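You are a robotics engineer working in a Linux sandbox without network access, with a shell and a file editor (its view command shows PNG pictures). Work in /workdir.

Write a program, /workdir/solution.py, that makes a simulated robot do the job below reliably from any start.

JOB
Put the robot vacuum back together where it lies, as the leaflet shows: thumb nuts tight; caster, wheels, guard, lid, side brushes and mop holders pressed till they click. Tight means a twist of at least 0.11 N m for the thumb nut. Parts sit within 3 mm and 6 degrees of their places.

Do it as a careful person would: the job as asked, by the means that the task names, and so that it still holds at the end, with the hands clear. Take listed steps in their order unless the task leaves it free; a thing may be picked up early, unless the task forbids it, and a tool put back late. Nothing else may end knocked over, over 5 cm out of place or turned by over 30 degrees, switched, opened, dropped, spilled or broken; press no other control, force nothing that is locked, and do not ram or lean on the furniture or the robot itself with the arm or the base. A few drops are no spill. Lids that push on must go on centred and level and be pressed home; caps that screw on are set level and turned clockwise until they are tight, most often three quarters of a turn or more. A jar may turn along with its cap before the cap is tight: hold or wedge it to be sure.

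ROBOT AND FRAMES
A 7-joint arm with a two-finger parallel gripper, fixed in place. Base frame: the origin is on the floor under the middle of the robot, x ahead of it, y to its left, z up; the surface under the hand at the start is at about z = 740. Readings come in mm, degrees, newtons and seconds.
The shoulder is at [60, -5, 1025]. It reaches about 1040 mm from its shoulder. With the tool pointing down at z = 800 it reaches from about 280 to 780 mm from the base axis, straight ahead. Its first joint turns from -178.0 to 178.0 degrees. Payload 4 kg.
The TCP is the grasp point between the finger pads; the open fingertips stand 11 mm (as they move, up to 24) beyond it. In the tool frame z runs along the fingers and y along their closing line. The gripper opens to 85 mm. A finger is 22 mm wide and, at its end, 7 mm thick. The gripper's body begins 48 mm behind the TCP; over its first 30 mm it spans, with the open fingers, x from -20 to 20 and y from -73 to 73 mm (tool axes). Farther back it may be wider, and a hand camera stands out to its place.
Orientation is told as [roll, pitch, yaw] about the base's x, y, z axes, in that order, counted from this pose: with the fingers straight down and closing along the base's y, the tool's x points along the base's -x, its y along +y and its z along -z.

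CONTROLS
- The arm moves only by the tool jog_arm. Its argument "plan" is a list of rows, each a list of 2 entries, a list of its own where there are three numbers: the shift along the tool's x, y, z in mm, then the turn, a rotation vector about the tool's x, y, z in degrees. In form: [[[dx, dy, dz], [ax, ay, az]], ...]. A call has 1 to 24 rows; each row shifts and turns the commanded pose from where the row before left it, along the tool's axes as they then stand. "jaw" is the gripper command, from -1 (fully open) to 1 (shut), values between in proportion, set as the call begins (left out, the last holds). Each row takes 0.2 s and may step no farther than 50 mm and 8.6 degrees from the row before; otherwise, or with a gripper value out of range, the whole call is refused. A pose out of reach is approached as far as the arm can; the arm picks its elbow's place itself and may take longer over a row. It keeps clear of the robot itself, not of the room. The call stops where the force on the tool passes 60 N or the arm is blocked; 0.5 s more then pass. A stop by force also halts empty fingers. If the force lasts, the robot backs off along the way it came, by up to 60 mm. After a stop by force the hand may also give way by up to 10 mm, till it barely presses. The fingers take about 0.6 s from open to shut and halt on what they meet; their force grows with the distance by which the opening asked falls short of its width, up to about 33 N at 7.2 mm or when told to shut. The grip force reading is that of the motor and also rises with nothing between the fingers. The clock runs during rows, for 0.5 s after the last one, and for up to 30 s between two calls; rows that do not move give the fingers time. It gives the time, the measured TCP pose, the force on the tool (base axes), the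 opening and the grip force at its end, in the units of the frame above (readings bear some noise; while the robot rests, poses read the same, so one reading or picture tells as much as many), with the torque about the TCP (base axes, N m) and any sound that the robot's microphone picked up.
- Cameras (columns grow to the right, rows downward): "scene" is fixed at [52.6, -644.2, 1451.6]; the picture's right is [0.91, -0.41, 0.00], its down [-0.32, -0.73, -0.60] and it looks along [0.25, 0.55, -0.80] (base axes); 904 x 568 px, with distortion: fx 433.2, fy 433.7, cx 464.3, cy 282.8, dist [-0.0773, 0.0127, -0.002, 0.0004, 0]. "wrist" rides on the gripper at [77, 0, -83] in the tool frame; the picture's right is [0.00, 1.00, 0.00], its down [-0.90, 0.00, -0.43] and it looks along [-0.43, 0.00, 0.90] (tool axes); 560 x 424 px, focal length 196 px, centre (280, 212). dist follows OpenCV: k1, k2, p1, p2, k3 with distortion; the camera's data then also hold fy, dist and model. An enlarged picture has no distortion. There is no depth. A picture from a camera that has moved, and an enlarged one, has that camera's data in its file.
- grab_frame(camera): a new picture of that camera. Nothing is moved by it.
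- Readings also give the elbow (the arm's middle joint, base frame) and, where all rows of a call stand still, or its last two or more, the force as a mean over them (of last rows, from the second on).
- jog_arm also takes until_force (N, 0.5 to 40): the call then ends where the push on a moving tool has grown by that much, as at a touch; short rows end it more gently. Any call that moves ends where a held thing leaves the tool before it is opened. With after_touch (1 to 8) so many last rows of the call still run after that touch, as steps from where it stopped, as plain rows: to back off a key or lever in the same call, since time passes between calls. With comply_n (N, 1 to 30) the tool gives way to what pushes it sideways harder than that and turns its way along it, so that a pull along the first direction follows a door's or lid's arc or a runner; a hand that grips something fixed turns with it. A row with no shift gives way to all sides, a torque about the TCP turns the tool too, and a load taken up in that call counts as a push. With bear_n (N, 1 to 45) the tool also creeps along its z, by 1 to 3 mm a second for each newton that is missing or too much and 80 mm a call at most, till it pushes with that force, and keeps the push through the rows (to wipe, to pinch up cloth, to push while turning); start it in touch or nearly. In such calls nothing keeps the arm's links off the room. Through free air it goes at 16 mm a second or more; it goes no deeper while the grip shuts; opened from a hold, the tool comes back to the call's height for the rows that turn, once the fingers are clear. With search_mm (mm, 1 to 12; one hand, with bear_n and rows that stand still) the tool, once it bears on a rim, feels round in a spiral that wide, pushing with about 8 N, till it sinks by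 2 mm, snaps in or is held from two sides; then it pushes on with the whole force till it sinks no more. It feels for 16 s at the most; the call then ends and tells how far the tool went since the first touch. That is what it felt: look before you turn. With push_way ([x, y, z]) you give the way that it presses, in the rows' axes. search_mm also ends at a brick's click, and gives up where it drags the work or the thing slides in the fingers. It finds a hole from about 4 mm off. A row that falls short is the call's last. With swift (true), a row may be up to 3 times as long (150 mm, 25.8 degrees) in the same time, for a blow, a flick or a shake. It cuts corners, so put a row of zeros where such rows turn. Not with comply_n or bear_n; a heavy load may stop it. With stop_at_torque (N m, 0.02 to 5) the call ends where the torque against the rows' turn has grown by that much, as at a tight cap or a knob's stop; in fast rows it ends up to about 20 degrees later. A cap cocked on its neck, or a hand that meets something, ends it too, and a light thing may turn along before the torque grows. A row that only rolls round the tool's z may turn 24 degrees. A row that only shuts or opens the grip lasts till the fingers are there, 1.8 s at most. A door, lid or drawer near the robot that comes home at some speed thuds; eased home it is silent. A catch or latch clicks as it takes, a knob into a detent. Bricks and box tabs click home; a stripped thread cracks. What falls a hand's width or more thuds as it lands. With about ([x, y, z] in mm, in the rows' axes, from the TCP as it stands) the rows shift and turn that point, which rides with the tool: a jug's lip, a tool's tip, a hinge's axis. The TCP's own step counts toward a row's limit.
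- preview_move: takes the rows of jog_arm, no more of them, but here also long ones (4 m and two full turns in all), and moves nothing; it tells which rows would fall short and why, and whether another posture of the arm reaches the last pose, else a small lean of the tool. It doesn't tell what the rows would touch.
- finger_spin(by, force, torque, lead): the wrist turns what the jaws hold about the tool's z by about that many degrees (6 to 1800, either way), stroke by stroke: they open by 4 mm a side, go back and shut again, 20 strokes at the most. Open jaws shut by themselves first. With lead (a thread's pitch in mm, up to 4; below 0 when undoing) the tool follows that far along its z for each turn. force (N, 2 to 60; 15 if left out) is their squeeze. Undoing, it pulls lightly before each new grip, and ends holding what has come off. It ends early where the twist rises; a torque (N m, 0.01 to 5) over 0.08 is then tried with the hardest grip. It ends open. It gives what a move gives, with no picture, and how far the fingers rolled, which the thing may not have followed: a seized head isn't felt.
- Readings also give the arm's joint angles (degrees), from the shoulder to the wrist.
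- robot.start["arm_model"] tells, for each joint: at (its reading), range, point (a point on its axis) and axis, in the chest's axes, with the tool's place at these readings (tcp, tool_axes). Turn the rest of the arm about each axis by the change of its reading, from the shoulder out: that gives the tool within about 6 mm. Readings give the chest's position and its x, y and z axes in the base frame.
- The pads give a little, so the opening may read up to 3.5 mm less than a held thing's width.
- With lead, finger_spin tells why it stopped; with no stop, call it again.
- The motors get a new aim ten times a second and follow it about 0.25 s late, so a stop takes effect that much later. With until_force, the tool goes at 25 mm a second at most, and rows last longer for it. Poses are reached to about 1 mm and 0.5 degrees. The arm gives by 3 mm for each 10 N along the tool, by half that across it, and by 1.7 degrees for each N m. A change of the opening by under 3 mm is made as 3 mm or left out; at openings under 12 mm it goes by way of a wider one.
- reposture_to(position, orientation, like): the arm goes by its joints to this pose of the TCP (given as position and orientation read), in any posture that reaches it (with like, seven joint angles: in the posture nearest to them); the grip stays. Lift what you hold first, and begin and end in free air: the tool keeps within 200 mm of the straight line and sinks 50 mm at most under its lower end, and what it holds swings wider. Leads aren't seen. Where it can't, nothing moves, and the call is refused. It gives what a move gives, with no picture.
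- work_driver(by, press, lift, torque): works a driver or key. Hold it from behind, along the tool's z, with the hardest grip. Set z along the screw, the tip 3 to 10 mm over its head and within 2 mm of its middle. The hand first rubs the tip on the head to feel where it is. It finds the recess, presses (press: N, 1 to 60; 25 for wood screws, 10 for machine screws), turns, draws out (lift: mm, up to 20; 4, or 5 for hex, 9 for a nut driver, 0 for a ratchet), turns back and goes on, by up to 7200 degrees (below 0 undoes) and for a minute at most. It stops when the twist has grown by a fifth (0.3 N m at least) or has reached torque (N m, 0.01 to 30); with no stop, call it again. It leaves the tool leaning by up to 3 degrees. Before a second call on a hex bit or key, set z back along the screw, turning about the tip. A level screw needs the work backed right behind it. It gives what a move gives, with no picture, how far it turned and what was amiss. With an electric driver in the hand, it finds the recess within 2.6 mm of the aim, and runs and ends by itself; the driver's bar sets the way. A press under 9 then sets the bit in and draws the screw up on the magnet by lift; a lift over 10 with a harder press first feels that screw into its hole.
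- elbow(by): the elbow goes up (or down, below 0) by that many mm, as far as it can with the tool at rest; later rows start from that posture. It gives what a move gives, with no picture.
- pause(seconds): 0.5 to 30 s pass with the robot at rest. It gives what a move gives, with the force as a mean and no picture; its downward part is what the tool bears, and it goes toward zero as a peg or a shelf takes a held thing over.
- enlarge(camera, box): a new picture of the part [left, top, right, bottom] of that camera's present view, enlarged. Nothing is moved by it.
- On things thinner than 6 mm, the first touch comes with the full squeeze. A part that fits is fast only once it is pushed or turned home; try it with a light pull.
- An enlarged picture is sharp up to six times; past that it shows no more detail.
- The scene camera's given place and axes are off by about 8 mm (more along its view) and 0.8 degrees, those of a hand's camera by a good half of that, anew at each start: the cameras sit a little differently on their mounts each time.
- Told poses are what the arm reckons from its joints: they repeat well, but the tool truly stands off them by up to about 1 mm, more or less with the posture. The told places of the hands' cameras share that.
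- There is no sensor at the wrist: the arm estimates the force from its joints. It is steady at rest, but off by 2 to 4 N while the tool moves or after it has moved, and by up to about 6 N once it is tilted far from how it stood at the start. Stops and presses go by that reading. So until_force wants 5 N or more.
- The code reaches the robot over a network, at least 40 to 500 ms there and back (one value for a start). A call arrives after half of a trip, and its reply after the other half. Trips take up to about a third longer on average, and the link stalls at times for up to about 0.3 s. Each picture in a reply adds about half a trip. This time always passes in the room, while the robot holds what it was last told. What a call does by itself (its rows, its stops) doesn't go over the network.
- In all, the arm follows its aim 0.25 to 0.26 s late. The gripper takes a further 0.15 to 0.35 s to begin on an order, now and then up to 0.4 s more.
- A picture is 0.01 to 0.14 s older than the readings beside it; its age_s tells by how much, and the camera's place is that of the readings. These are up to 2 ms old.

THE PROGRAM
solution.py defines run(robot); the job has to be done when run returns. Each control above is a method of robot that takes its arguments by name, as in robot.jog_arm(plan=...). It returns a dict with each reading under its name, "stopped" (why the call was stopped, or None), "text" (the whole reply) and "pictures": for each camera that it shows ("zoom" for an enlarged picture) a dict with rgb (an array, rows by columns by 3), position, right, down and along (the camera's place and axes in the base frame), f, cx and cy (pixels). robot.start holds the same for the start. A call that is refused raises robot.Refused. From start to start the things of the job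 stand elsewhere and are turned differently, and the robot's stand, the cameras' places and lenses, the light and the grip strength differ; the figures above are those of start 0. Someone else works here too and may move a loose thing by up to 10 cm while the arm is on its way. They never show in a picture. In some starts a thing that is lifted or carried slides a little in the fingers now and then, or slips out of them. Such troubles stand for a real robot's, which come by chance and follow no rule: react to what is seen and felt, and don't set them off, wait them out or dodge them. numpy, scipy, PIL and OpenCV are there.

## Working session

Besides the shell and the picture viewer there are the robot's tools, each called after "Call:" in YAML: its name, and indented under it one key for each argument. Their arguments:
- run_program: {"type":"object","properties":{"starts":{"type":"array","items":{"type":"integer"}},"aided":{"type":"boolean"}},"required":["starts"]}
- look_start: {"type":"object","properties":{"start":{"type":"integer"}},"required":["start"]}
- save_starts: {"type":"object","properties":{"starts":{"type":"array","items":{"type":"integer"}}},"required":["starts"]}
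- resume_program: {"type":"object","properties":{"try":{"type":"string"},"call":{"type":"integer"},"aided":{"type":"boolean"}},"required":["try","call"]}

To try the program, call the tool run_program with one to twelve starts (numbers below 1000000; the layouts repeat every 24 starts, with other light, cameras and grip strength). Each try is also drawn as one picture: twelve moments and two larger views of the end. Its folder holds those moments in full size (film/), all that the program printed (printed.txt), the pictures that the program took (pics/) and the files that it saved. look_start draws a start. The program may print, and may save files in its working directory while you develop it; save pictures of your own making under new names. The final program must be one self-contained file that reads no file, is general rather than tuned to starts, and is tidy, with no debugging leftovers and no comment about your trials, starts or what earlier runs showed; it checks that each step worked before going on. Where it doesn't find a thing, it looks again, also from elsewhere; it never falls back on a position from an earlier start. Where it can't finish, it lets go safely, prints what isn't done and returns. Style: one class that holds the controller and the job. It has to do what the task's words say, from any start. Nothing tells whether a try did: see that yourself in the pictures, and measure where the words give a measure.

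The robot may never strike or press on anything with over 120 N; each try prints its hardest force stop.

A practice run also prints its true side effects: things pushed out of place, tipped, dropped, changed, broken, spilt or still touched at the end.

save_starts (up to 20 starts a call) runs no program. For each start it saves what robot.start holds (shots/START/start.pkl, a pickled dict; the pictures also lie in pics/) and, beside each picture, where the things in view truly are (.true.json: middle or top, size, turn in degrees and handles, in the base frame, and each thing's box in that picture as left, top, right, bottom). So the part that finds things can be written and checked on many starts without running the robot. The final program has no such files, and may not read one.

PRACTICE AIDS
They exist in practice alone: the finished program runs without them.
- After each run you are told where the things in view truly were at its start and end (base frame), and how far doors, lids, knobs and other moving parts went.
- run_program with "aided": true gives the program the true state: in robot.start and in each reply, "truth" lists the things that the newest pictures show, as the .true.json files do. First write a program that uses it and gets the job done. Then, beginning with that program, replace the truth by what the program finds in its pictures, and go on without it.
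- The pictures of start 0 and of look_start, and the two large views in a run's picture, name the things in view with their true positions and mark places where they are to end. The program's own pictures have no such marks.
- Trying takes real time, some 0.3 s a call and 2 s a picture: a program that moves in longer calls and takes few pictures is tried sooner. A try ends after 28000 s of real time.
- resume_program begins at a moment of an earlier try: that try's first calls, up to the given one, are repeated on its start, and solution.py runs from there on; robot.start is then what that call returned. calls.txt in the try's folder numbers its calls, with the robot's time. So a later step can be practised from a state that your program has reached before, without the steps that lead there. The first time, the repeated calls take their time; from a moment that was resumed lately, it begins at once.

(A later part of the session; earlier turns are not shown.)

```bash
cd /workdir; cat dev/p4_plan.py; sed -n 1,250p dev/p5_job.py
```

```text
from p3_sight import *  #DEV


# ---------------------------------------------------------------- grasps

PAD_INSET = 6.0
SLACK = 12.0


def grasps_of(sort):
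    """The tool poses, in a part's frame, that take it by one of its grips.

    tilt is the fingers' lean about their closing line. skew is a twist that the part loses as they close.
    """
    found = []
    for hold in sort.grips:
        for yaw in range(0, 360, 15) if hold.yaw is None else (hold.yaw, hold.yaw + 180):
            for tilt in range(-135, 136, 15):
                axes = pointing(yaw - 90, tilt)
                sine, cosine = np.sin(np.radians(tilt)), np.cos(np.radians(tilt))
                corner = -np.sign(sine) * min(5.0, 10 * abs(sine), 10 * abs(cosine))
                drop = PAD_INSET * cosine + (11 - abs(corner)) * abs(sine)
                point = np.r_[hold.point[:2], max(hold.point[2], hold.floor + drop)]
                local = hold.frame @ pose(point - axes @ (corner, 0, fingertip(hold.width) - PAD_INSET), axes)
                ways = releases(sort.model, local[:3, :3])
                found += [Record(local=local, width=hold.width, tilt=tilt, skew=skew, ways=ways,
                                 opening=min(OPEN, hold.width + SLACK + 1.1 * abs(skew)),
                                 seats=hold.seats and skew == 0 and abs(tilt) <= (0 if sort.fastening == THREAD else 15),
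                                 cost=0.02 * hold.width + abs(skew) + 3 * (not hold.seats))
                          for skew in ((0,) if hold.yaw is None or hold.width > 62 else (0, 12, -12, 24, -24))]
    return found


def faces_of(solid):
    """The pairs of faces that the pads can pinch: a frame with y across them, and the half sizes in that frame."""
    if solid.round:
        radius, _, half = solid.half
        faces = [(turn(UP, yaw), (2, radius, half)) for yaw in range(0, 180, 15)]
        faces.append((ALONG_Y, (0.8 * radius, half, 0.8 * radius)))
    else:
        faces = [(np.roll(EYE, k, 1), np.roll(solid.half, k)) for k in range(3)]
    return [(solid.frame @ pose(rotation=axes), half) for axes, half in faces if 5 < half[1] < 39 and min(half) > 1.4]


def spare_grasps(sort):
    """Tool poses, in a part's frame, that pinch it anywhere and from any side."""
    found = []
    faces = [face for solid in sort.model.solids for face in faces_of(solid)]
    for (frame, half), angle, side in product(faces, range(0, 360, 15), (0, 180)):
        axes, width = turn(EYE[1], angle) @ turn(UP, side), 2 * half[1]
        frame = frame @ pose(rotation=axes)
        face = np.array(list(product(spread(2 * half[0]), [0], spread(2 * half[2])))) * half @ axes
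        centre, ways = apply(inverse(frame), sort.model.centre), releases(sort.model, frame[:3, :3])
        offsets = (face[:, 0].max() + 7) * np.array((0, 0.3, -0.3, 0.8, -0.8) if face[:, 0].max() > 25 else (0, 0.8, -0.8))
        for offset, depth in product(offsets, (3, 7, 12, 20)):
            covered = face[np.abs(face[:, 0] - offset) < 9.5]
            tip = covered[:, 2].min() + depth
            lever = norm((covered[covered[:, 2] < tip].mean(0) - centre) * (1, 0, 1))
            found.append(Record(local=frame @ flat(offset, 0, tip - fingertip(width)), width=width, skew=0, ways=ways,
                                tilt=angle, #DEV
                                opening=min(OPEN, width + SLACK), seats=False,
                                cost=4 + 0.02 * width + 0.3 * (lever + min(abs(offset), 8)) + 40 / depth))
    return found


def comes_to_rest(model, hang):
    """The rotation that a part takes when it is let go on a level surface: upright or unchanged. Else None."""
    points = (model.hull - model.centre) @ hang.T

    def heights(axis, degrees):
        angles = np.radians(degrees)
        return -(np.outer(np.sin(angles), np.cross(axis, points)[:, 2]) + np.outer(np.cos(angles), points[:, 2])).min(1)

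    axis, tilt = unit(np.cross(hang[:, 2], UP)), np.degrees(np.arccos(np.clip(hang[2, 2], -1, 1)))
    if tilt < 1 or tilt < 65 and (np.diff(heights(axis, np.linspace(-8, tilt, 30))) < 0).all():
        return turn(axis, tilt) @ hang
    rocked = np.array([heights(turn(UP, yaw)[0], (0, 6)) for yaw in range(0, 360, 45)])
    return hang if (rocked[:, 1] > rocked[:, 0] - 0.2).all() else None


def releases(model, axes):
    """The ways to set a part down that the tool holds at these axes: how it hangs, how it comes to rest, the effort."""
    ways = []
    for lean, roll in [*product(range(-75, 76, 15), [0]), *product([0], (-45, -30, -15, 15, 30, 45))]:
        hang = pointing(0, lean) @ turn(EYE[0], roll) @ axes.T
        rest = comes_to_rest(model, hang)
        if rest is not None:
            fall = norm(rotvec(rest @ hang.T))
            ways.append(Record(hang=hang, rest=rest, fall=fall, effort=0.3 * abs(lean) + 0.5 * abs(roll) + 0.4 * fall))
    return ways


def taking(grasp, frame):
    """The tool pose at which a grasp closes on a part."""
    tool = frame @ grasp.local
    pad = apply(tool, (0, 0, fingertip(grasp.width) - PAD_INSET))
    return flat(*pad, grasp.skew) @ pose(-pad) @ tool


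def backed(tool, distance):
    return shifted(tool, -distance * tool[:3, 2])


def lean_of(tool):
    return np.degrees(np.arccos(np.clip(-tool[2, 2], -1, 1)))


def faces_down(tool):
    """Whether the fingers point more or less down, with their closing line more level than upright."""
    return tool[2, 2] < -0.24 and abs(tool[2, 1]) < 0.72


def overhead(tool):
    """The pose from which the hand comes in to work at a tool pose."""
    return shifted(backed(tool, 45), 30 * UP)


def strain(arm, tool):
    """How awkward it is to work at a tool pose; infinite where it or the poses over it are out of reach."""
    joints = posture(arm, tool)
    if joints is None or any(posture(arm, above, 1) is None for above in (shifted(tool, 45 * UP), overhead(tool))):
        return np.inf
    return 0.3 * lean_of(tool) + 0.02 * abs(joints[6]) + 0.03 * abs(joints[4]) + 6 * max(-tool[2, 0], 0) + 9 * abs(tool[2, 1])


def alike(tool, other):
    """Whether two tool poses put the fingers in much the same places."""
    return norm(tool[:3, 3] - other[:3, 3]) < 15 and abs(tool[:3, 1] @ other[:3, 1]) > 0.97


def hand_gap(things, floor, tools, opening):
    """The least distance between the hand, at any of these poses, and the things or the level floor."""
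    balls = hand_balls(opening)
    points, radii = np.vstack([apply(tool, balls[:, :3]) for tool in tools]), np.tile(balls[:, 3], len(tools))
    near_tips = radii < 10
    return min((clearance(things, points) - radii).min(), (points[:, 2] - radii - floor + 6 * near_tips).min())


def lowest_tip(tool, grasp):
    """How far down the fingertips get while they close."""
    tips = [(x, side * (opening / 2 + 7), fingertip(opening))
            for opening in (grasp.width, grasp.opening) for x in (-11, 11) for side in BOTH]
    return apply(tool, tips)[:, 2].min()


def as_held(sort, grasp, opening):
    """A part's model in the fingers: a soft block is as narrow as their opening."""
    if not sort.soft:
        return sort.model
    block = sort.model.solids[0]
    size = np.where(np.abs(grasp.local[:3, 1]) > 0.9, opening, 2 * block.half)
    return shape([box(size, block.half[2] - size[2] / 2, block.colour, bevel=block.bevel)])


def seat_poses(sort, vacuum, place):
    """All poses in which a part sits at this place of the vacuum."""
    step = sort.period or 15
    return [vacuum @ flat(*place, sort.level, sort.yaw + yaw) for yaw in range(0, 360, step)]
from p4_plan import *  #DEV
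from tracer import trace  #DEV


# ---------------------------------------------------------------- the job

SQUEEZE = 9.0
TWIST = 0.21
PITCH = 1.0


class Assembler:
    """Drives the arm, keeps track of what lies where, and does the leaflet's steps one by one."""

    def __init__(self, robot):
        self.robot, self.state = robot, robot.start
        self.arm = arm_sizes(robot.start)
        self.aim = self.tool
        self.lens, self.balance, self.bias = np.eye(4), 1 / DECK_TINT, np.zeros(3)
        self.camera = make_view(robot.start["pictures"]["wrist"], self.lens, self.balance, self.bias)
        self.mount = inverse(self.tool) @ self.camera.told
        self.table = 740.0
        self.vacuum = self.outline = self.held = self.astray = None
        self.fixtures, self.loose, self.seated, self.mishaps, self.deck_views = [], [], [], [], []
        self.clicked = False
        self.grasps = {}

    # ------------------------------------------------------------ state

    @property
    def tool(self):
        told = Rotation.from_euler("xyz", self.state["orientation"], degrees=True).as_matrix()
        return pose(self.state["position"], told @ np.diag([-1.0, 1.0, -1.0]))

    @property
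    def opening(self):
        return float(np.clip(self.state["grip_width"], 0, OPEN))

    @property
    def halted(self):
        """Whether the last call was stopped or fell short."""
        return bool(self.state["stopped"]) or any(key.startswith("out of reach") for key in self.state)

    def fitted(self):
        return [(part.kind.model, self.vacuum @ part.seat) for part in self.seated]

    def forget(self, part):
        self.loose = [other for other in self.loose if other is not part]

    def things(self, but=None):
        """All that is known to stand in the room, as (shape, pose)."""
        if self.vacuum is None:
            return []
        return [(VACUUM, self.vacuum), *self.fixtures, *self.fitted(),
                *[(part.kind.model, part.frame) for part in self.loose if part is not but]]

    # ------------------------------------------------------------ moving

    def take_in(self, reply):
        """Notes a reply's readings and sounds, and whether the held part is still in the fingers."""
        self.state = reply
        trace("reply", self)  #DEV
        self.clicked |= any(word in str(reply.get("heard")) for word in ("snap", "click"))
        if self.halted:
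            self.aim = self.tool
        if self.held and (self.opening < self.held.width - 5 or reply["finger_force"] < 0.25 * self.held.force):
            self.held, self.astray = None, self.tool[:3, 3]
            raise RuntimeError("it slipped out of the fingers")

    def send(self, poses, opening=None, **options):
        """Runs through the tool poses; returns whether nothing stopped the arm."""
        if opening is not None:
            options["jaw"] = float(np.clip(1 - 2 * opening / OPEN, -1, 1))
        poses = [step for start, goal in zip([self.aim, *poses], poses) for step in straight(start, goal)]
        for first in range(0, len(poses), 24):
            rows = []
            for goal in poses[first:first + 24]:
                step, self.aim = inverse(self.aim) @ goal, goal
                rows.append([step[:3, 3].round(4).tolist(), rotvec(step[:3, :3]).round(4).tolist()])
            self.take_in(self.robot.jog_arm(plan=rows, **options))
            if self.halted:
                return False
        return True

    def glide(self, poses, opening=None):
        """Runs through poses in free air, and brings the reckoned aim closer to the measured pose."""
        if not self.send(poses, opening):
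            raise RuntimeError("the arm was stopped on its way")
        error = difference(self.tool, self.aim)
        self.aim = nudged(self.aim, error * (0.6 if norm(error) < 2.5 else 1.0))

    def settle(self, goal, opening=None):
        """Goes to a near pose in free air, and once more if it ends far from it."""
        self.glide([goal, goal], opening)
        if norm(difference(goal, self.tool)) > 0.9:
            self.glide([goal, goal])

    def touch(self, goal, force, stride=1.5):
        """Creeps toward the goal; returns whether something was met on the way."""
        return not self.send(straight(self.aim, goal, stride), until_force=force)

    def set_fingers(self, opening):
        self.send([self.aim] * 4, opening)

    def gap_along(self, tools):
        """The least distance of the hand and what it holds from anything known."""
        things = self.things()
        gap = hand_gap(things, self.table, tools, self.opening)
        if self.held:
            points = np.vstack([apply(tool @ self.held.local, self.held.model.hull) for tool in tools])
            gap = min(gap, clearance(things, points).min(), points[:, 2].min() - self.table)
        return gap

    def raised(self, tool, height, radius):
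        """The pose lifted to that height over the table and drawn in to that radius, or as the reach demands."""
        numbers = around_shoulder(self.arm, tool)
        numbers[1] = min(numbers[1], radius)
        numbers[2] = max(numbers[2], self.table + height - self.arm.shoulder[2])
        for inward in (0, 15, -15, 30, -30, 60, -60, 100, -100, -150):
            trial = from_shoulder(self.arm, numbers - inward * np.eye(6)[1])
            if posture(self.arm, trial, 12) is not None:
                return trial
        return from_shoulder(self.arm, numbers)

    def travel(self, goal, opening=None):
        """Goes to a pose in free air, on the lowest way round the shoulder that clears everything."""
        best = None
        for height, radius in ((130, 1e3), (170, 1e3), (170, 600), (230, 1e3), (230, 500), (340, 500)):
            first, last = self.raised(self.aim, height, radius), self.raised(goal, height, radius)
            middle = swing(self.arm, first, last)
            merit = min(self.gap_along([first, *middle]), 18) - 9 * any(posture(self.arm, tool) is None for tool in middle)
            if best is None or merit > best[0]:
                best = merit, [first, *middle]
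            if merit >= 18:
                break
        path = best[1]
        while path:
            piece, path = (path, []) if len(path) < 16 else (path[:12], path[12:])
            self.glide(piece, opening)
            if abs(self.state["joint angles"][2]) > 22 and posture(self.arm, self.aim) is not None:
                self.unwind(self.aim)
        self.glide([goal, goal])

    def unwind(self, goal):
        """Goes to a pose in free air by the joints, into the posture with the elbow up."""
        angles = Rotation.from_matrix(goal[:3, :3] @ np.diag([-1.0, 1.0, -1.0])).as_euler("xyz", degrees=True)
        reply = self.robot.reposture_to(position=goal[:3, 3].tolist(), orientation=angles.tolist(),
                                        like=posture(self.arm, goal).tolist())
        self.aim = goal
        self.take_in(reply)

    # ------------------------------------------------------------ looking

    def picture(self, point=None, size=None):
        """A wrist picture that shows about size mm round point, or all that the camera sees."""
        half = np.array(self.camera.rgb.shape[1::-1]) / 2
        centre, zoom = half, 1.0
        if point is not None:
            local = apply(inverse(self.tool @ self.mount @ self.lens), point)
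            zoom = np.clip(2 * half[1] * local[2] / (self.camera.f * size), 1, 6)
            centre = np.clip(half + self.camera.f * local[:2] / local[2], half / zoom, 2 * half - half / zoom)
        edges = np.r_[centre - half / zoom, centre + half / zoom].round().astype(int).tolist()
        zoomed = self.robot.enlarge(camera="wrist", box=edges)["pictures"]["zoom"]
        view = make_view(zoomed, self.lens, self.balance, self.bias)
        view.tool = view.told @ inverse(self.mount)
        view.hand = [(hand_shape(self.opening), view.tool)]
        return view

    def viewpoint(self, point, distance, twist=0.0, side=0.0):
        """A free pose in which the camera sees point from about that far, and from side degrees to the right of it.

        It looks as steeply as the reach allows.
        """
        bearing = heading(point - self.arm.shoulder)
        radial, tangent, _ = turn(UP, bearing).T
        choices = product(range(-40, 65, 5), (0, 60, 120, 240, 400), (1, 0.5, 0) if side else (1,))
        for slant, farther, share in sorted(choices, key=lambda choice: abs(choice[0]) + choice[1] / 4 - 50 * choice[2]):
            lean = turn(radial, side * share) @ turn(tangent, -slant)
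            axes = lean @ pointing(bearing + twist, 10.5)
            tool = pose(point + (distance + farther) * lean[:, 2] - axes @ self.mount[:3, 3], axes)
            if (posture(self.arm, tool, 14) is not None and tool[2, 3] > self.table + 120
                    and around_shoulder(self.arm, tool)[1] > 260 and abs(wrap(heading(tool[:3, 3]) - bearing)) < 90
                    and hand_gap(self.things(), self.table, [tool], OPEN) > 25):
                return tool
        raise RuntimeError("there is no place to look from")

    def look_at(self, point, distance, size, twist=0.0, side=0.0):
        self.travel(self.viewpoint(point, distance, twist, side), OPEN)
        return self.picture(point, size)

    def lookout(self, bearing, lean):
        """A pose high over everything that stands on the table."""
        return from_shoulder(self.arm, np.r_[bearing, 450 + 5 * lean, 100 + lean, 0, -lean, 0])

    def find_vacuum(self):
        for bearing in (0, -45, 45, -90, 90):
            self.unwind(self.lookout(bearing, 5))
            view = self.picture()
            seeds = [self.arm.shoulder + turn(UP, bearing) @ (430, side, 0) for side in (-300, 0, 300)]
            frames = [flat(*seed[:2], self.table + DECK_HEIGHT, yaw) for seed in seeds for yaw in range(0, 360, 15)]
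            frame, _, share = best_overlap(sketch(view, frames[24][:3, 3], 5), VACUUM, frames, 180, 15)
            if share > 0.3:
                view = self.look_at(frame[:3, 3], 380, 400)
                frame, support = fit_vacuum(view, [nudged(frame, (0, 0, rise, 0, 0, yaw))
                                                   for rise in (0, 14, -14) for yaw in (0, 6, -6)], 80)
                trace("note", "vacuum", share, support)  #DEV
                if support > 0.6:
                    return flat(*frame[:3, 3], heading(frame[:3, 0])), view
        raise RuntimeError("the vacuum is not to be seen")

    def calibrate(self):
        """Finds the vacuum, and learns from it the camera's tint and its true place on the hand."""
        frame, view = self.find_vacuum()
        plain = [(x, y, 0) for x in (-55, 55) for y in (-100, -75, 75, 100)]
        tint = np.median(sample(view, view.smooth, apply(frame, plain)), axis=0)
        self.balance = tint.mean() / tint * DECK_TINT
        views, tools = [view], [self.tool]
        for twist in (60, 120, 90, 0, -60, -120, -90):
            views.append(self.look_at(frame[:3, 3], 260 if twist % 60 == 0 else 320, 340, twist))
            tools.append(self.tool)
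        self.mount, self.bias = mounting(views, tools)
        trace("note", "mount", self.mount[:3, 3], self.bias)  #DEV
        for view in views:
            view.frame = view.told = shifted(view.told, -self.bias)
        self.lens, self.vacuum = calibrate(views, frame, None)
        self.table = self.vacuum[2, 3] - DECK_HEIGHT
        trace("note", "lens", difference(self.lens, np.eye(4)), self.vacuum[:3, 3])  #DEV
        spot = apply(self.vacuum, (-60, 62, 0))
        tool = pose(spot + fingertip(0) * UP, pointing(heading(spot - self.arm.shoulder)))
        self.travel(shifted(tool, 16 * UP), 0)
        if not self.touch(shifted(tool, -16 * UP), 8):
            raise RuntimeError("the deck is not where it is seen")
        self.lens, self.vacuum = calibrate(views, frame, self.tool[2, 3] - fingertip(0))
        self.table = self.vacuum[2, 3] - DECK_HEIGHT
        trace("note", "lens", difference(self.lens, np.eye(4)), self.vacuum[:3, 3])  #DEV

    def map_room(self):
        """Finds the table's edges, the leaflet and the wall behind it."""
        bearing = heading(self.vacuum[:3, 3] - self.arm.shoulder)
        views = []
        for side, lean in ((-55, 0), (-45, 32), (0, 32), (0, 0), (45, 32), (55, 0)):
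            self.travel(self.lookout(bearing + side, lean))
            views.append(self.picture())
        self.outline = table_outline(views, np.r_[self.vacuum[:2, 3], self.table])
        frames = [flat(*self.vacuum[:2, 3], self.table, bearing + side) @ flat(260, 0, 0, yaw - side)
                  for side in (-40, 0, 40) for yaw in range(-48, 49, 12)]
        coarse = sketch(views[2], frames[13][:3, 3], 9, self.things())
        frame = best_overlap(coarse, LEAFLET, frames, 170, 12)[0]
        frame, _, share = best_overlap(coarse, LEAFLET, [frame], 80, 12)
        frame, support = fit(views[1:5], LEAFLET, frame, (20, 20, 0.1, 0.01, 0.01, 5), self.things(), (25, 15, 8, 4, 2))
```

```bash
cd /workdir; sed -n 251,732p dev/p5_job.py
```

```text
        trace("note", "leaflet", frame[:3, 3], heading(frame[:3, 0]), share, support, self.outline.ravel())  #DEV
        if share > 0.3:
            self.fixtures.append((LEAFLET, frame))
        sides = [(start + end) / 2 for start, end in zip(self.outline, np.roll(self.outline, 1, 0))]
        outward = unit(np.array(sides) - self.outline.mean(0))
        back = (outward @ frame[:2, 0]).argmax()
        self.fixtures.append((WALL, flat(*sides[back], self.table, heading(outward[back]))))

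    def table_sketch(self, view, cell=2.0):
        """A sketch of what lies on the table and is not known yet."""
        centre = on_plane(view, np.array(view.rgb.shape[1::-1]) / 2, self.table)[0]
        coarse = sketch(view, centre, cell, self.things())
        within = inside(self.outline, on_plane(coarse, coarse.pixels, self.table))
        coarse.classes.flat[within < np.where(np.isin(coarse.classes.ravel(), (DARK, LIGHT)), 4, -40)] = MIXED
        return coarse

    def notice(self, view):
        """Brings the list of loose parts up to date with a picture of the table."""
        for part in list(self.loose):
            model = part.kind.model
            if in_picture(view, project(view, apply(part.frame, model.hull))).mean() > 0.9:
                others = self.things(part)
                frame, area, share = overlap(sketch(view, part.frame[:3, 3], 2, others), model, part.frame, 8)
                frame, support = fit_lying(view, part.kind, frame, others)
                if share + support > 1.25:
                    part.frame, part.trust = frame, share + support
                elif share + support < 1.0 and not hidden(view, model, part.frame, others):
                    trace("note", "forget", part.kind.name, share, support)  #DEV
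                    self.forget(part)
        coarse = self.table_sketch(view)
        for colour in (SKY, BLUE, GREEN, RED, PURPLE, TEAL, DARK, YELLOW, LIGHT):
            for middle in patches(coarse, colour):
                point = on_plane(coarse, middle, self.table + 10)[0]
                if clearance(self.things(), point[None])[0] > 5:
                    part = recognise(view, coarse, colour, point - 10 * UP, self.things())
                    if part:
                        self.loose.append(part)
                        blank_out(coarse, [(part.kind.model, part.frame)])
        trace("view", self, view)  #DEV

    def tiles(self):
        """Points of the table from whose pictures all of it is seen."""
        corner, sides = self.outline[0], sorted(self.outline[[1, 3]] - self.outline[0], key=norm)
        columns, rows = [int(np.ceil(norm(side) / 280)) for side in sides]
        points = [corner + sides[0] * (column + 0.5) / columns + sides[1] * (row + 0.5) / rows
                  for row in range(rows) for column in range(columns)[::-1 if row % 2 else 1]]
        return [np.r_[point, self.table] for point in points if norm(point - self.arm.shoulder[:2]) < 1120]

    def survey(self, twist=0.0, wanted=None):
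        """Looks over the table piece by piece, until a part of the wanted kind is seen."""
        for point in self.tiles():
            self.notice(self.look_at(point, 420, 470, twist))
            if any(part.kind is wanted for part in self.loose):
                return

    def watch_deck(self):
        """Looks at the vacuum from two sides; the pictures will show what falls on it. Finds it anew if it has moved."""
        self.deck_views = []
        for side in (-16, 16):
            view = self.look_at(self.vacuum[:3, 3], 320, 400, 0, side)
            self.deck_views.append(view)
        support = fit([view], VACUUM, self.vacuum, (1.5, 1.5, 0.5, 0.02, 0.02, 0.5), self.fitted())[1]
        trace("note", "deck", support)  #DEV
        if support < 0.5:
            frame, better = fit_vacuum(view, [self.vacuum @ flat(0, 0, 0, yaw) for yaw in range(-30, 31, 5)], 130)
            if better > support:
                self.vacuum = flat(*frame[:2, 3], self.vacuum[2, 3], heading(frame[:3, 0]))

    def close_views(self, sort, point):
        size = 2 * sort.model.radius + 90
        return [self.look_at(point, 240, size, twist, side) for twist, side in ((0, -26), (0, 0), (0, 26))]

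    def search_deck(self, sort):
        """The part of this kind that has come to lie on or against the vacuum since watch_deck, or None."""
        cell, sketches, middles = max(sort.model.radius / 20, 1.4), [], []
        for earlier in self.deck_views:
            self.travel(earlier.tool, OPEN)
            view = self.picture(self.vacuum[:3, 3], 400)
            view.classes[unchanged(view, earlier, self.vacuum[2, 3])] = WOOD
            trace("classes", self, view)  #DEV
            coarse = sketch(view, self.vacuum[:3, 3], cell, [(part.kind.model, part.frame) for part in self.loose])
            sketches.append(coarse)
            middles.append(patches(coarse, sort.colour)[:3])
        for pixels in product(*middles):
            point = meeting(sketches, pixels)
            miss = max(norm(project(coarse, point) - pixel) * coarse.cell for coarse, pixel in zip(sketches, pixels))
            x, y, z = apply(inverse(self.vacuum), point)
            trace("note", "on deck?", x, y, z, miss)  #DEV
            if miss < 0.3 * sort.model.radius + 4 and np.hypot(x, y) < 175 and -60 < z < 70:
                part = recognise_anyhow(self.close_views(sort, point), sketches, sort, point, self.things(), self.table)
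                if part:
                    return part
        return None

    def search_table(self, sort, site):
        """A part of this kind that lies on the table in whatever pose, looked for from site outward, or None."""
        tried = []
        for centre in [np.r_[site[:2], self.table], *sorted(self.tiles(), key=lambda point: norm(point - site))]:
            coarse = self.table_sketch(self.look_at(centre, 400, 450))
            for pixel in patches(coarse, sort.colour):
                point = on_plane(coarse, pixel, self.table + 15)[0]
                if all(norm(point - other) > 25 for other in tried):
                    tried.append(point)
                    trace("note", "on table?", point)  #DEV
                    views = self.close_views(sort, point)
                    sketches = [self.table_sketch(view, max(sort.model.radius / 20, 1.0)) for view in views[::2]]
                    part = recognise_anyhow(views, sketches, sort, point, self.things(), self.table)
                    if part:
                        return part
        return None

    def search(self, sort, site):
        """Looks for a part that may lie anywhere and anyhow, and was last known near site."""
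        self.loose = [part for part in self.loose
                      if part.kind is not sort or norm((part.frame[:3, 3] - site)[:2]) > 40]
        part = self.search_deck(sort) or self.search_table(sort, site)
        if part:
            self.loose.append(part)
            trace("note", "found", sort.name, part.frame[:3, 3], part.frame[2, :3], part.merit)  #DEV
            trace("view", self, self.picture(part.frame[:3, 3], 2 * sort.model.radius + 90))  #DEV
        return part

    # ------------------------------------------------------------ planning

    def fits(self, tool, grasp, things, margin):
        """Whether the hand has room to open and close at a tool pose, and on its way there."""
        return (lowest_tip(tool, grasp) > self.table + 0.3
                and hand_gap(things, self.table, [tool, backed(tool, 22), backed(tool, 50)], grasp.opening) > margin
                and hand_gap(things, self.table, [tool], grasp.width) > min(margin, 1) - 3)

    def can_take(self, part, frame, grasp, rules):
        tool = taking(grasp, frame)
        return (not any(alike(tool, other) for other in rules.shunned)
                and self.fits(tool, grasp, self.things(part), rules.margin)
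                and self.fits(frame @ grasp.local, grasp, [(part.kind.model, frame)], 0.3))

    def free_spots(self, part):
        """Bare places on the table within easy reach, the roomiest first."""
        steps = np.arange(-700.0, 701, 20)
        points = np.array([(x, y, self.table + 8) for x in steps for y in steps]) + self.arm.shoulder * (1, 1, 0)
        radius = np.linalg.norm(points[:, :2] - self.arm.shoulder[:2], axis=1)
        chosen = (radius > 330) & (radius < 640) & (inside(self.outline, points) > 110)
        chosen &= np.linalg.norm(points[:, :2] - self.vacuum[:2, 3], axis=1) < 560
        points, radius = points[chosen], radius[chosen]
        room = clearance(self.things(part), points, 120.0)
        merit = room - 0.08 * np.abs(radius - 490) - 0.02 * np.linalg.norm(points - part.frame[:3, 3], axis=1)
        spots, taken = [], [tool[:2, 3] for tool in self.mishaps]
        for index in np.argsort(-merit):
            if room[index] > 30 and all(norm(points[index, :2] - other) > 70 for other in taken):
                spots.append(points[index] - 8 * UP)
                taken.append(points[index, :2])
            if len(spots) == 4:
                break
        return spots

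    def picks(self, frame, grasps):
        """The grasps within reach of a part that lies at frame, each with its cost."""
        picks = [(grasp.cost + strain(self.arm, taking(grasp, frame)), grasp) for grasp in grasps
                 if faces_down(frame @ grasp.local) and lowest_tip(frame @ grasp.local, grasp) > self.table + 0.3]
        return [pick for pick in picks if pick[0] < np.inf]

    def last_move(self, part, frame, place, rules):
        """The best grasp of a part that lies at frame by which it goes straight into its seat, or None."""
        sort, things = part.kind, self.things(part)
        picks = sorted(self.picks(frame, [grasp for grasp in rules.grasps if grasp.seats]), key=lambda pick: pick[0])
        picks = islice((pick for pick in picks if self.can_take(part, frame, pick[1], rules)), 10)
        options = [(cost + strain(self.arm, goal @ grasp.local), grasp, goal)
                   for cost, grasp in picks for goal in seat_poses(sort, self.vacuum, place)]
        for cost, grasp, goal in sorted(options, key=lambda option: option[0]):
            if cost < np.inf and self.fits(shifted(goal, (sort.entry - sort.level) * UP) @ grasp.local, grasp, things, 1.0):
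                return Record(grasp=grasp, goal=goal, final=True)
        return None

    def next_move(self, part, frame, place, stops, rules):
        """The best grasp of a part that lies at frame, and where to take it so that it gets home with that many stops.

        With three stops nothing is planned ahead: the part is just set down as nearly upright as can be.
        """
        if stops == 0:
            return self.last_move(part, frame, place, rules)
        sort, things, spots, able = part.kind, self.things(part), self.free_spots(part), {}
        ways = [(cost + way.effort - (60 * way.rest[2, 2] if stops == 3 else 0), grasp, way)
                for cost, grasp in self.picks(frame, rules.grasps) for way in grasp.ways
                if way.fall <= rules.fall and (stops > 1 or way.rest[2, 2] > 0.99)
                and (not grasp.skew or way.hang[2] @ frame[2, :3] > 0.99)]
        options = []
        for cost, grasp, way in sorted(ways, key=lambda way: way[0]):
            tool = resting(sort.model, way.hang, np.zeros(3)) @ grasp.local
            drop = max(0.5 - lowest_tip(tool, grasp), rules.margin + 3.01 - hand_gap([], 0, [tool], grasp.opening), 0)
            if drop > rules.drop:
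                continue
            if id(grasp) not in able:
                able[id(grasp)] = self.can_take(part, frame, grasp, rules)
            for (rank, spot), yaw in product(enumerate(spots), range(0, 360, 20)) if able[id(grasp)] else ():
                goal = resting(sort.model, turn(UP, yaw) @ way.hang, spot + drop * UP)
                options.append((cost + 2 * drop + rank + strain(self.arm, goal @ grasp.local), grasp, goal,
                                resting(sort.model, turn(UP, yaw) @ way.rest, spot)))
            if len(options) > 1000:
                break
        dead_ends = []
        for cost, grasp, goal, rest in sorted(options, key=lambda option: option[0]):
            if cost == np.inf or len(dead_ends) > 24:
                break
            if (not any(np.allclose(rest, other, atol=0.1) for other in dead_ends)
                    and self.fits(goal @ grasp.local, grasp, things, rules.margin + 3)
                    and clearance(things, np.vstack([apply(lie, sort.model.hull) for lie in (goal, rest)])).min() > 12):
                if stops == 3 or self.next_move(part, rest, place, stops - 1, rules):
                    return Record(grasp=grasp, goal=goal, rest=rest, final=False)
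                dead_ends.append(rest)
        return None

    def plan(self, part, place, thorough=True):
        """The next move of a part toward its place, or None.

        The usual grips come before spare ones, and a grasp that has failed is used only when there is no other.
        """
        name = part.kind.name
        for shunned, spare in product([self.mishaps, []][not self.mishaps:], (False, True)[:1 + thorough]):
            if (name, spare) not in self.grasps:
                self.grasps[name, spare] = grasps_of(part.kind) + (spare_grasps(part.kind) if spare else [])
            for margin, stops in product((4.0, 1.0), range(3 + spare)):
                rules = Record(grasps=self.grasps[name, spare], shunned=shunned, margin=margin, fall=90 if spare else 2, drop=9 * spare)
                move = self.next_move(part, part.frame, place, stops, rules)
                if move:
                    return move
        return None

    # ------------------------------------------------------------ handling

    def locate(self, sort, place):
        """A loose part of this kind, just seen; searches where one has gone astray or none is known."""
        site, self.astray, searches = self.astray, None, [0, 70, -70]
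        part = site is not None and self.search(sort, site)
        if part:
            return part
        for _ in range(12):
            parts = sorted((part for part in self.loose if part.kind is sort), key=lambda part: -part.trust)
            part = next((part for part in parts if part is parts[-1] or self.plan(part, place, False)), None)
            if part is None:
                if not searches:
                    break
                self.survey(searches.pop(0), sort)
                continue
            middle = apply(part.frame, sort.model.middle)
            self.notice(self.look_at(middle, 280, 340))
            self.forget(part)
            view = self.picture(middle, 2 * sort.model.radius + 70)
            coarse = sketch(view, middle, 1.2, self.things())
            part = recognise(view, coarse, sort.colour, np.r_[middle[:2], self.table], self.things())
            if part:
                self.loose.append(part)
                trace("note", "located", part.kind.name, part.frame[:3, 3], part.frame[2, 2], part.trust)  #DEV
                trace("view", self, view)  #DEV
                if part.kind is sort:
                    return part
        part = site is None and self.search(sort, self.vacuum[:3, 3])
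        if not part:
            raise RuntimeError("it is not to be seen")
        return part

    def approach(self, part, grasp):
        """Brings the open hand close to a part, and returns the tool pose that takes it as seen from there."""
        sort, planned = part.kind, taking(grasp, part.frame)
        self.travel(overhead(planned), OPEN)
        view = self.picture(apply(part.frame, sort.model.middle), 2 * sort.model.radius + 60)
        part.frame, support = fit_lying(view, sort, part.frame, self.things(part))
        trace("view", self, view)  #DEV
        tool = taking(grasp, part.frame)
        trace("note", "approach", difference(tool, planned), support)  #DEV
        if support < 0.45 or norm(difference(tool, planned)) > 10:
            raise RuntimeError("it no longer lies where it was seen")
        return tool

    def take(self, part, grasp):
        """Closes the fingers on a part and lifts it."""
        self.astray = part.frame[:3, 3]
        self.mishaps.append(taking(grasp, part.frame))
        tool = self.approach(part, grasp)
        self.glide([backed(tool, 40), backed(tool, 32), backed(tool, 28), backed(tool, 26)], grasp.opening)
        if self.touch(tool, 10, 4) or (inverse(self.tool) @ tool)[2, 3] > 2:
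            raise RuntimeError("the fingers met something")
        self.set_fingers(max(grasp.width - SQUEEZE, 0))
        force, miss = self.state["finger_force"], (inverse(self.tool) @ tool)[:3, 3]
        trace("note", "gripped", part.kind.name, grasp.width, self.opening, force, miss)  #DEV
        if force < 0.7 or not (-SQUEEZE - 2 if part.kind.soft else -4.5) < self.opening - grasp.width < 3.5:
            self.set_fingers(grasp.opening)
            raise RuntimeError("the fingers did not close on it")
        on_vacuum = norm(part.frame[:2, 3] - self.vacuum[:2, 3]) < 170
        if on_vacuum and self.touch(shifted(self.aim, 12 * UP), 14):
            self.set_fingers(grasp.opening)
            raise RuntimeError("it is stuck")
        self.held = Record(kind=part.kind, model=as_held(part.kind, grasp, self.opening), width=self.opening, force=force,
                           local=shifted(inverse(grasp.local), miss * (1, 0, 1)))
        self.astray = None
        self.forget(part)
        self.mishaps.pop()
        self.glide([shifted(self.aim, height * UP) for height in (5, 15, 45)])
        self.look_at_hold()

    def look_at_hold(self):
        """Measures how the part sits in the fingers."""
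        held = self.held
        view = self.picture(apply(self.tool @ held.local, held.model.middle), 2 * held.model.radius + 30)
        frame, support = fit_held(view, held)
        local = inverse(view.tool) @ frame
        trace("note", "hold", difference(local, held.local), support)  #DEV
        held.local = local
        trace("view", self, view)  #DEV

    def look_at_seat(self, seat):
        """Measures the vacuum from this very posture; returns the seat, moved along with a fitted part that holds it."""
        view = self.picture(apply(self.vacuum, np.r_[seat[:2, 3], 0]), 240)
        held = [(self.held.model, view.tool @ self.held.local)]
        frame, support = fit([view], VACUUM, self.vacuum, (1.5, 1.5, 0.5, 0.02, 0.02, 0.5), self.fitted() + held)
        trace("note", "vacuum", difference(frame, self.vacuum), support)  #DEV
        if support < 0.5:
            raise RuntimeError("the vacuum is not where it was")
        self.vacuum = flat(*frame[:3, 3], heading(frame[:3, 0]))
        trace("view", self, view)  #DEV
        for host in self.seated:
            if host.kind.name == "dust cassette" and norm(host.seat[:2, 3] - seat[:2, 3]) < 3:
                known = self.vacuum @ host.seat
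                frame, support = fit([view], host.kind.model, known, (0.4, 0.4, 0.1, 0.05, 0.05, 0.4), held, (1.2, 0.7, 0.5))
                trace("note", "host", difference(frame, known), support)  #DEV
                return nudged(self.vacuum @ seat, difference(frame, known) * (1, 1, 0, 0, 0, 1))
        return self.vacuum @ seat

    def let_go(self):
        """Opens the fingers a little and draws them back."""
        width, self.held = self.held.width, None
        self.set_fingers(min(width + 10, OPEN))
        self.back_off()

    def back_off(self):
        self.send([backed(self.aim, 8), backed(self.aim, 30), *[shifted(backed(self.aim, 35), 15 * UP)] * 2])
        self.aim = self.tool

    def set_down(self, goal, rest):
        """Stands the held part on the table at goal, from where it comes to rest."""
        sort = self.held.kind
        self.travel(shifted(goal, 45 * UP) @ inverse(self.held.local))
        self.look_at_hold()
        tool = goal @ inverse(self.held.local)
        self.glide([shifted(tool, 30 * UP), shifted(tool, 15 * UP)])
        self.touch(shifted(tool, -5 * UP), 6)
        trace("note", "set down", self.tool[2, 3] - tool[2, 3])  #DEV
        if self.tool[2, 3] > tool[2, 3] + 8:
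            self.mishaps.append(goal)
            raise RuntimeError("something is in the way on the table")
        self.let_go()
        self.loose.append(Record(kind=sort, frame=rest, trust=3.0))
        if abs(rest[2, 2]) > 0.1 and goal[2, 2] < 0.99 or not np.allclose(goal, rest, atol=0.1):
            self.astray = rest[:3, 3]

    def held_level(self):
        return (inverse(self.vacuum) @ self.tool @ self.held.local)[2, 3]

    def align(self, seat):
        """Brings the held part just over its seat; returns the tool pose that would have it seated."""
        sort, tool = self.held.kind, self.vacuum @ seat @ inverse(self.held.local)
        rise = sort.entry - sort.level
        if norm(difference(shifted(tool, rise * UP), self.aim)) > 30:
            self.travel(shifted(tool, (rise + 30) * UP))
        for height in (10, 3):
            self.look_at_hold()
            tool = self.look_at_seat(seat) @ inverse(self.held.local)
            if lean_of(tool) > 28 or posture(self.arm, tool) is None:
                raise RuntimeError("it has turned too far in the fingers")
            self.settle(shifted(tool, (rise + height) * UP))
        return tool

    def insert(self, seat, feel):
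        """Lowers the held part into its seat, as far as the fingers can go with it; returns whether it went in."""
        sort, tool = self.held.kind, self.align(seat)
        tips = apply(inverse(self.held.local), [(x, 0, fingertip(self.opening)) for x in (-11, 11)])
        lowest = max(sort.level - 12, min(sort.entry, 0) + 1 - tips[:, 2].min())
        deep = max(sort.entry - (2.3 if sort.fastening == THREAD else 4), sort.level + 1.8, lowest + 1)

        def went_in():
            trace("note", "lowered", self.held_level(), deep, lowest, self.clicked)  #DEV
            return self.clicked or self.held_level() < deep

        self.touch(shifted(tool, (lowest - sort.level) * UP), 8)
        if not went_in() and sort.fastening == CLICK:
            self.touch(shifted(self.aim, -10 * UP), 20)
        elif self.held_level() < deep:
            return True
        if not went_in() and feel and sort.entry >= 0:
            self.send([self.aim] * 3, bear_n=6 if sort.soft else 12, search_mm=3)
            self.aim = self.tool
            trace("note", "searched", self.held_level(), self.state.get("the tool went since the first touch"), (self.state["stopped"] or "")[18:60])  #DEV
            self.touch(shifted(self.aim, -10 * UP if self.held_level() > lowest + 1 else -UP), 8)
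        if went_in():
            return True
        self.send([shifted(self.aim, (sort.entry + 14 - self.held_level()) * UP)] * 3)
        self.aim = self.tool
        return False

    def tighten(self, part):
        """Runs the nut between the fingers down its stud; returns whether it came tight."""
        self.held, stud = None, (self.vacuum @ part.seat)[:3, 3]
        for degrees in (360, *[720] * 6):
            self.take_in(self.robot.finger_spin(by=degrees, force=20, torque=TWIST, lead=PITCH))
            self.aim, reason = self.tool, self.state["stopped"] or ""
            trace("note", "spun", self.tool[:3, 3] - stud - fingertip(22) * UP, lean_of(self.tool), self.state.get("fingers rolled"), reason)  #DEV
            if reason:
                break
            self.settle(pose(stud + (fingertip(22) + 4) * UP, pointing(heading(self.tool[:3, 0]))))
        self.back_off()
        return "twist" in reason

    def push_home(self, part, side):
        """Presses on a part with the fingertips; returns whether it then stands as high as it should."""
        sort = part.kind
        tool = pose(apply(self.vacuum @ part.seat, (0, 0, sort.top + fingertip(sort.straddle))), pointing(side))
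        above = shifted(tool, (sort.entry - sort.level + 14) * UP)
        if norm(difference(above, self.aim)[3:]) > 30:
            self.travel(shifted(above, 10 * UP))
        self.glide([above] * 4, sort.straddle)
        self.touch(shifted(tool, -32 * UP), 36 if sort.fastening == CLICK else 6 if sort.soft else 12, 2.5)
        proud = self.tool[2, 3] - tool[2, 3]
        trace("note", "pushed", proud, self.clicked)  #DEV
        self.send([above, above])
        self.aim = self.tool
        allowed = 2.5 if sort.fastening == CLICK else 1.4
        return -allowed - sort.give < proud < allowed

    def seat(self, goal):
        """Puts the held part into its seat and fastens it."""
        sort = self.held.kind
        part, self.clicked = Record(kind=sort, seat=inverse(self.vacuum) @ goal), False
        if not any(self.insert(part.seat, feel) for feel in (False, True, True)):
            raise RuntimeError("it does not go into its seat")
        side = heading(self.tool[:3, 0])
        if sort.fastening == THREAD:
            self.clicked = self.tighten(part)
        else:
            self.let_go()
        self.seated.append(part)
        if not any(self.push_home(part, side) and (self.clicked or not sort.fastening) for _ in range(3)):
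            self.astray = (self.vacuum @ self.seated.pop().seat)[:3, 3]
            raise RuntimeError("it does not go home")

    def put_aside(self):
        """Stands the held part on a free spot of the table, the same way up as it hangs."""
        held = self.held
        axes = (self.tool @ held.local)[:3, :3]
        up = np.round(axes[2] / np.abs(axes[2]).max() * 0.51)
        lying = Rotation.align_vectors([UP], [up])[0].as_matrix()
        part, things = Record(kind=held.kind, frame=self.tool @ held.local), self.things()
        goals = [resting(held.kind.model, turn(UP, yaw) @ lying, spot)
                 for spot in self.free_spots(part) for yaw in range(0, 360, 20)]
        for goal in sorted(goals, key=lambda goal: strain(self.arm, goal @ inverse(held.local))):
            if (hand_gap(things, self.table, [goal @ inverse(held.local)], self.opening + 10) > 2
                    and clearance(things, apply(goal, held.kind.model.hull)).min() > 12):
                return self.set_down(goal, goal)
        raise RuntimeError("there is no room to set it down")

    def fit_part(self, sort, place):
        """One step of the leaflet, begun afresh whenever something goes wrong."""
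        troubles, self.mishaps = [], []
        self.watch_deck()
        for _ in range(30):
            try:
                if self.held:
                    self.put_aside()
                part = self.locate(sort, place)
                move = self.plan(part, place)
                if move is None:
                    raise RuntimeError("the hand cannot get at it")
                trace("note", "move", sort.name, "final", move.final, "tilt", move.grasp.tilt, "skew", move.grasp.skew)  #DEV
                self.take(part, move.grasp)
                if move.final:
                    return self.seat(move.goal)
                self.set_down(move.goal, move.rest)
            except (RuntimeError, self.robot.Refused) as trouble:
                trace("note", "TROUBLE", sort.name, trouble)  #DEV
                troubles.append(str(trouble))
                self.back_off()
                if troubles.count(troubles[-1]) > (0 if "to be seen" in troubles[-1] else 9 if "slip" in troubles[-1] else 3):
                    break
        raise RuntimeError(troubles[-1] if troubles else "it cannot be brought into a grip for its seat")
```

```bash
cd /workdir/dev; cat ed.py; cat slips.py; cat sum.sh; cat step.sh; cat plantest.py; cat replay.py; python slips.py ../runs/017_* | head -40
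```

```text
def sub(f,a,b):
    s=open(f).read(); assert s.count(a)==1,(f,s.count(a),a); open(f,'w').write(s.replace(a,b))
def between(f,a,b,new):
    s=open(f).read(); i=s.index(a); j=s.index(b,i+1) if b else len(s); open(f,'w').write(s[:i]+new+s[j:])
import sys,re,glob
for r in sys.argv[1:]:
    L=open(r+'/log.txt').read().split('\n')
    for i,l in enumerate(L):
        if 'slipped' in l:
            m=re.search(r't(\d+) \[(.*?)\] lean (\d+)',L[i-1]); p=[round(float(x)) for x in m.group(2).split()]
            before=[x for x in L[:i] if 'located' in x][-1]
            after=[x for x in L[i+1:] if 'located' in x or 'FAILED' in x][:1]
            f=lambda x: re.sub(r'\.\d\d( |\])',r'\1',x.split('[')[-1],3)
            print(r[-7:],l[11:].replace(' it slipped out of the fingers',''),'| from',f(before)[:18],'| hand',p,'lean',m.group(3),'| then',f(after[0]) if after else None)
#!/bin/bash
# troubles of runs
for r in "$@"; do echo "=== $r $(tail -1 $r/calls.txt | cut -c1-20)"; awk '/checkpoint/{step=$3} /TROUBLE|FAILED|BAD|wrong counts/{sub(/^## /,""); printf "[%s] %s; ",step,$0} /heard/&&!/snap/{match($0,/heard[^,}]*/); printf "[%s] %s; ",step,substr($0,RSTART,RLENGTH)}' $r/log.txt; echo; done
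#!/bin/bash
# notes of one step: step.sh RUN N [all]
if [ -z "$3" ]; then awk "/checkpoint $2 /{p=1;print;next} /checkpoint/{p=0} p" $1/log.txt | grep '##\|   view' | grep -v 'vacuum \[' | sed 's/^## //; s/^   view /v/' | tr '\n' '|' | cut -c1-${W:-3000}; echo
else awk "/checkpoint $2 /{p=1;print;next} /checkpoint/{p=0} p" $1/log.txt | cut -c1-${W:-170}; fi
from replay import *
import time
def sim(run,verbose=True):
    a=world(run); out=[]
    for k,place in STEPS:
        parts=sorted((p for p in a.loose if p.kind is k),key=lambda p:-p.trust); t=time.time()
        if not parts: out.append(k.name[-6:]+':NONE'); continue
        part=next(p for p in parts if p is parts[-1] or a.plan(p,place,False)); seq=[]
        for n in range(5):
            m=a.plan(part,place)
            if not m: seq.append('FAIL'); break
            tool=taking(m.grasp,part.frame); gap=hand_gap(a.things(part),-1e3,[tool],m.grasp.opening)
            seq.append('%d/%d/w%d%s'%(lean_of(tool),lean_of(m.goal@m.grasp.local),m.grasp.width,('s%d'%m.grasp.skew if m.grasp.skew else '')+('g%.0f'%gap if gap<5 else '')))
            if m.final: break
            part.frame=m.rest
        a.forget(part); a.seated.append(Record(kind=k,seat=inverse(a.vacuum)@seat_poses(k,a.vacuum,place)[0]))
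        if len(seq)>1 or not seq[0].startswith('0/0') or 'g' in seq[0]: out.append(k.name[-6:]+':'+','.join(seq)+('(%.0fs)'%(time.time()-t) if time.time()-t>5 else ''))
    print(run,' '.join(out),flush=True)
if __name__=='__main__':
    for r in sys.argv[1:]: sim(r)
import sys,os,time; sys.path.insert(0,'/workdir/dev'); os.makedirs('/tmp/rp',exist_ok=True); os.chdir('/tmp/rp')
from vis import *
from runner import *
import p3_sight,p5_job
class Dummy: start={}; Refused=KeyError
def world(run,ck='0'):
    a=load(Dummy(),f'/workdir/runs/{run}/ck_{ck}.pkl')
    a.fixtures=[(LEAFLET if len(m.edges) else WALL,f) for m,f in a.fixtures]
    return a
def view_of(a,p,opening=85):
    v=make_view(p,a.lens,a.balance,a.bias); v.tool=v.told@inverse(a.mount); v.hand=[(hand_shape(opening),v.tool)]; return v
def tiles(run,a):
    return [pic(f) for f in sorted(glob.glob(f'/workdir/runs/{run}/pics/*_zoom.png')) if int(os.path.basename(f)[:3])<=a.robot.n+1][13:]
_IDX={}
def shot(run,n,a):
    """view n of a run, with the state that went with it"""
    d=pickle.load(open(f'/workdir/runs/{run}/v%03d.pkl'%n,'rb'))
    if run not in _IDX:
        fs=sorted(glob.glob(f'/workdir/runs/{run}/pics/*_zoom.json')); js=[json.load(open(f)) for f in fs]; js=[j.get('camera_data',j) for j in js]
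        _IDX[run]=fs,np.array([[*j['position'],j['f'],j['cx'],j['cy']] for j in js])
    fs,K=_IDX[run]; k=np.abs(K-np.r_[d['told'][:3,3]+a.bias,d['f'],d['centre']]).sum(1).argmin()
    v=view_of(a,pic(fs[k][:-4]+'png'),d['opening'])
    a.vacuum=d['vacuum']; a.loose=[Record(kind=BY[n],frame=f,trust=1.5) for n,f in d['loose']]; a.seated=[Record(kind=BY[n],seat=f) for n,f in d['seated']]
    a.held=d['held'] and Record(kind=BY[d['held'][0]],local=d['held'][1])
    return v
start26 battery pack | from 564 260 739] 1.00  | hand [574, 206, 909] lean 0 | then 615 135 769] -1.00 1.80
start26 cassette lid | from 322 -409 739] 1.00 | hand [348, -366, 869] lean 0 | then 321 -408 739] 1.00 1.96
start26 drive wheel | from 440 300 739] 1.00  | hand [450, 284, 970] lean 0 | then 458 294 739] 1.00 1.79
start26 drive wheel | from 458 294 739] 1.00  | hand [463, 285, 969] lean 0 | then 458 297 739] 1.00 1.75
start26 drive wheel | from 458 297 739] 1.00  | hand [512, 153, 969] lean 0 | then 495 218 739] 1.00 1.79
start27 battery pack | from 358 473 739] 1.00  | hand [358, 474, 823] lean 1 | then 365 454 758] 0.00 1.91
start27 battery pack | from 419 521 739] 1.00  | hand [443, 487, 911] lean 1 | then 413 532 739] 1.00 1.88
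start27 thumb nut | from 608 437 739] 1.00  | hand [610, 419, 868] lean 0 | then 282 491 739] 1.00 1.68
start29 side brush | from 560 -633 739] 1.00 | hand [373, 360, 910] lean 30 | then 370 385 739] 1.00 1.83
start29 drive wheel | from 495 150 758] 0.00  | hand [498, 228, 870] lean 69 | then 473 239 758] -0.00 1.41
start29 mop pad | from 550 -537 739] 1.00 | hand [507, -362, 911] lean 15 | then 525 -416 739] 1.00 1.80
start34 water cartridge | from 509 -671 740] 1.00 | hand [600, -554, 871] lean 23 | then 532 -607 753] 0.00 1.76
start34 drive wheel | from 439 300 740] 1.00  | hand [440, 301, 844] lean 0 | then 593 161 758] -0.00 1.62
start34 drive wheel | from 593 161 758] -0.00 | hand [546, 189, 871] lean 39 | then 576 103 758] 0.00 1.51
start35 side brush | from 685 -491 739] 1.00 | hand [684, -492, 817] lean 15 | then 687 -490 739] 1.00 1.81
start35 drive wheel | from 476 261 739] 1.00  | hand [496, 203, 909] lean 0 | then 477 262 739] 1.00 1.77
start40 ball caster | from 439 480 739] 1.00  | hand [440, 479, 823] lean 0 | then 410 497 754] -0.00 1.75
start40 drive wheel | from 809 286 757] -0.00 | hand [820, 257, 816] lean 30 | then 811 286 757] 0.00 1.39
start40 drive wheel | from 811 286 757] 0.00  | hand [782, 271, 870] lean 25 | then 787 321 739] 1.00 1.85/workdir/dev/slips.py:9: DeprecationWarning: 'count' is passed as positional argument
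  f=lambda x: re.sub(r'\.\d\d( |\])',r'\1',x.split('[')[-1],3)
```

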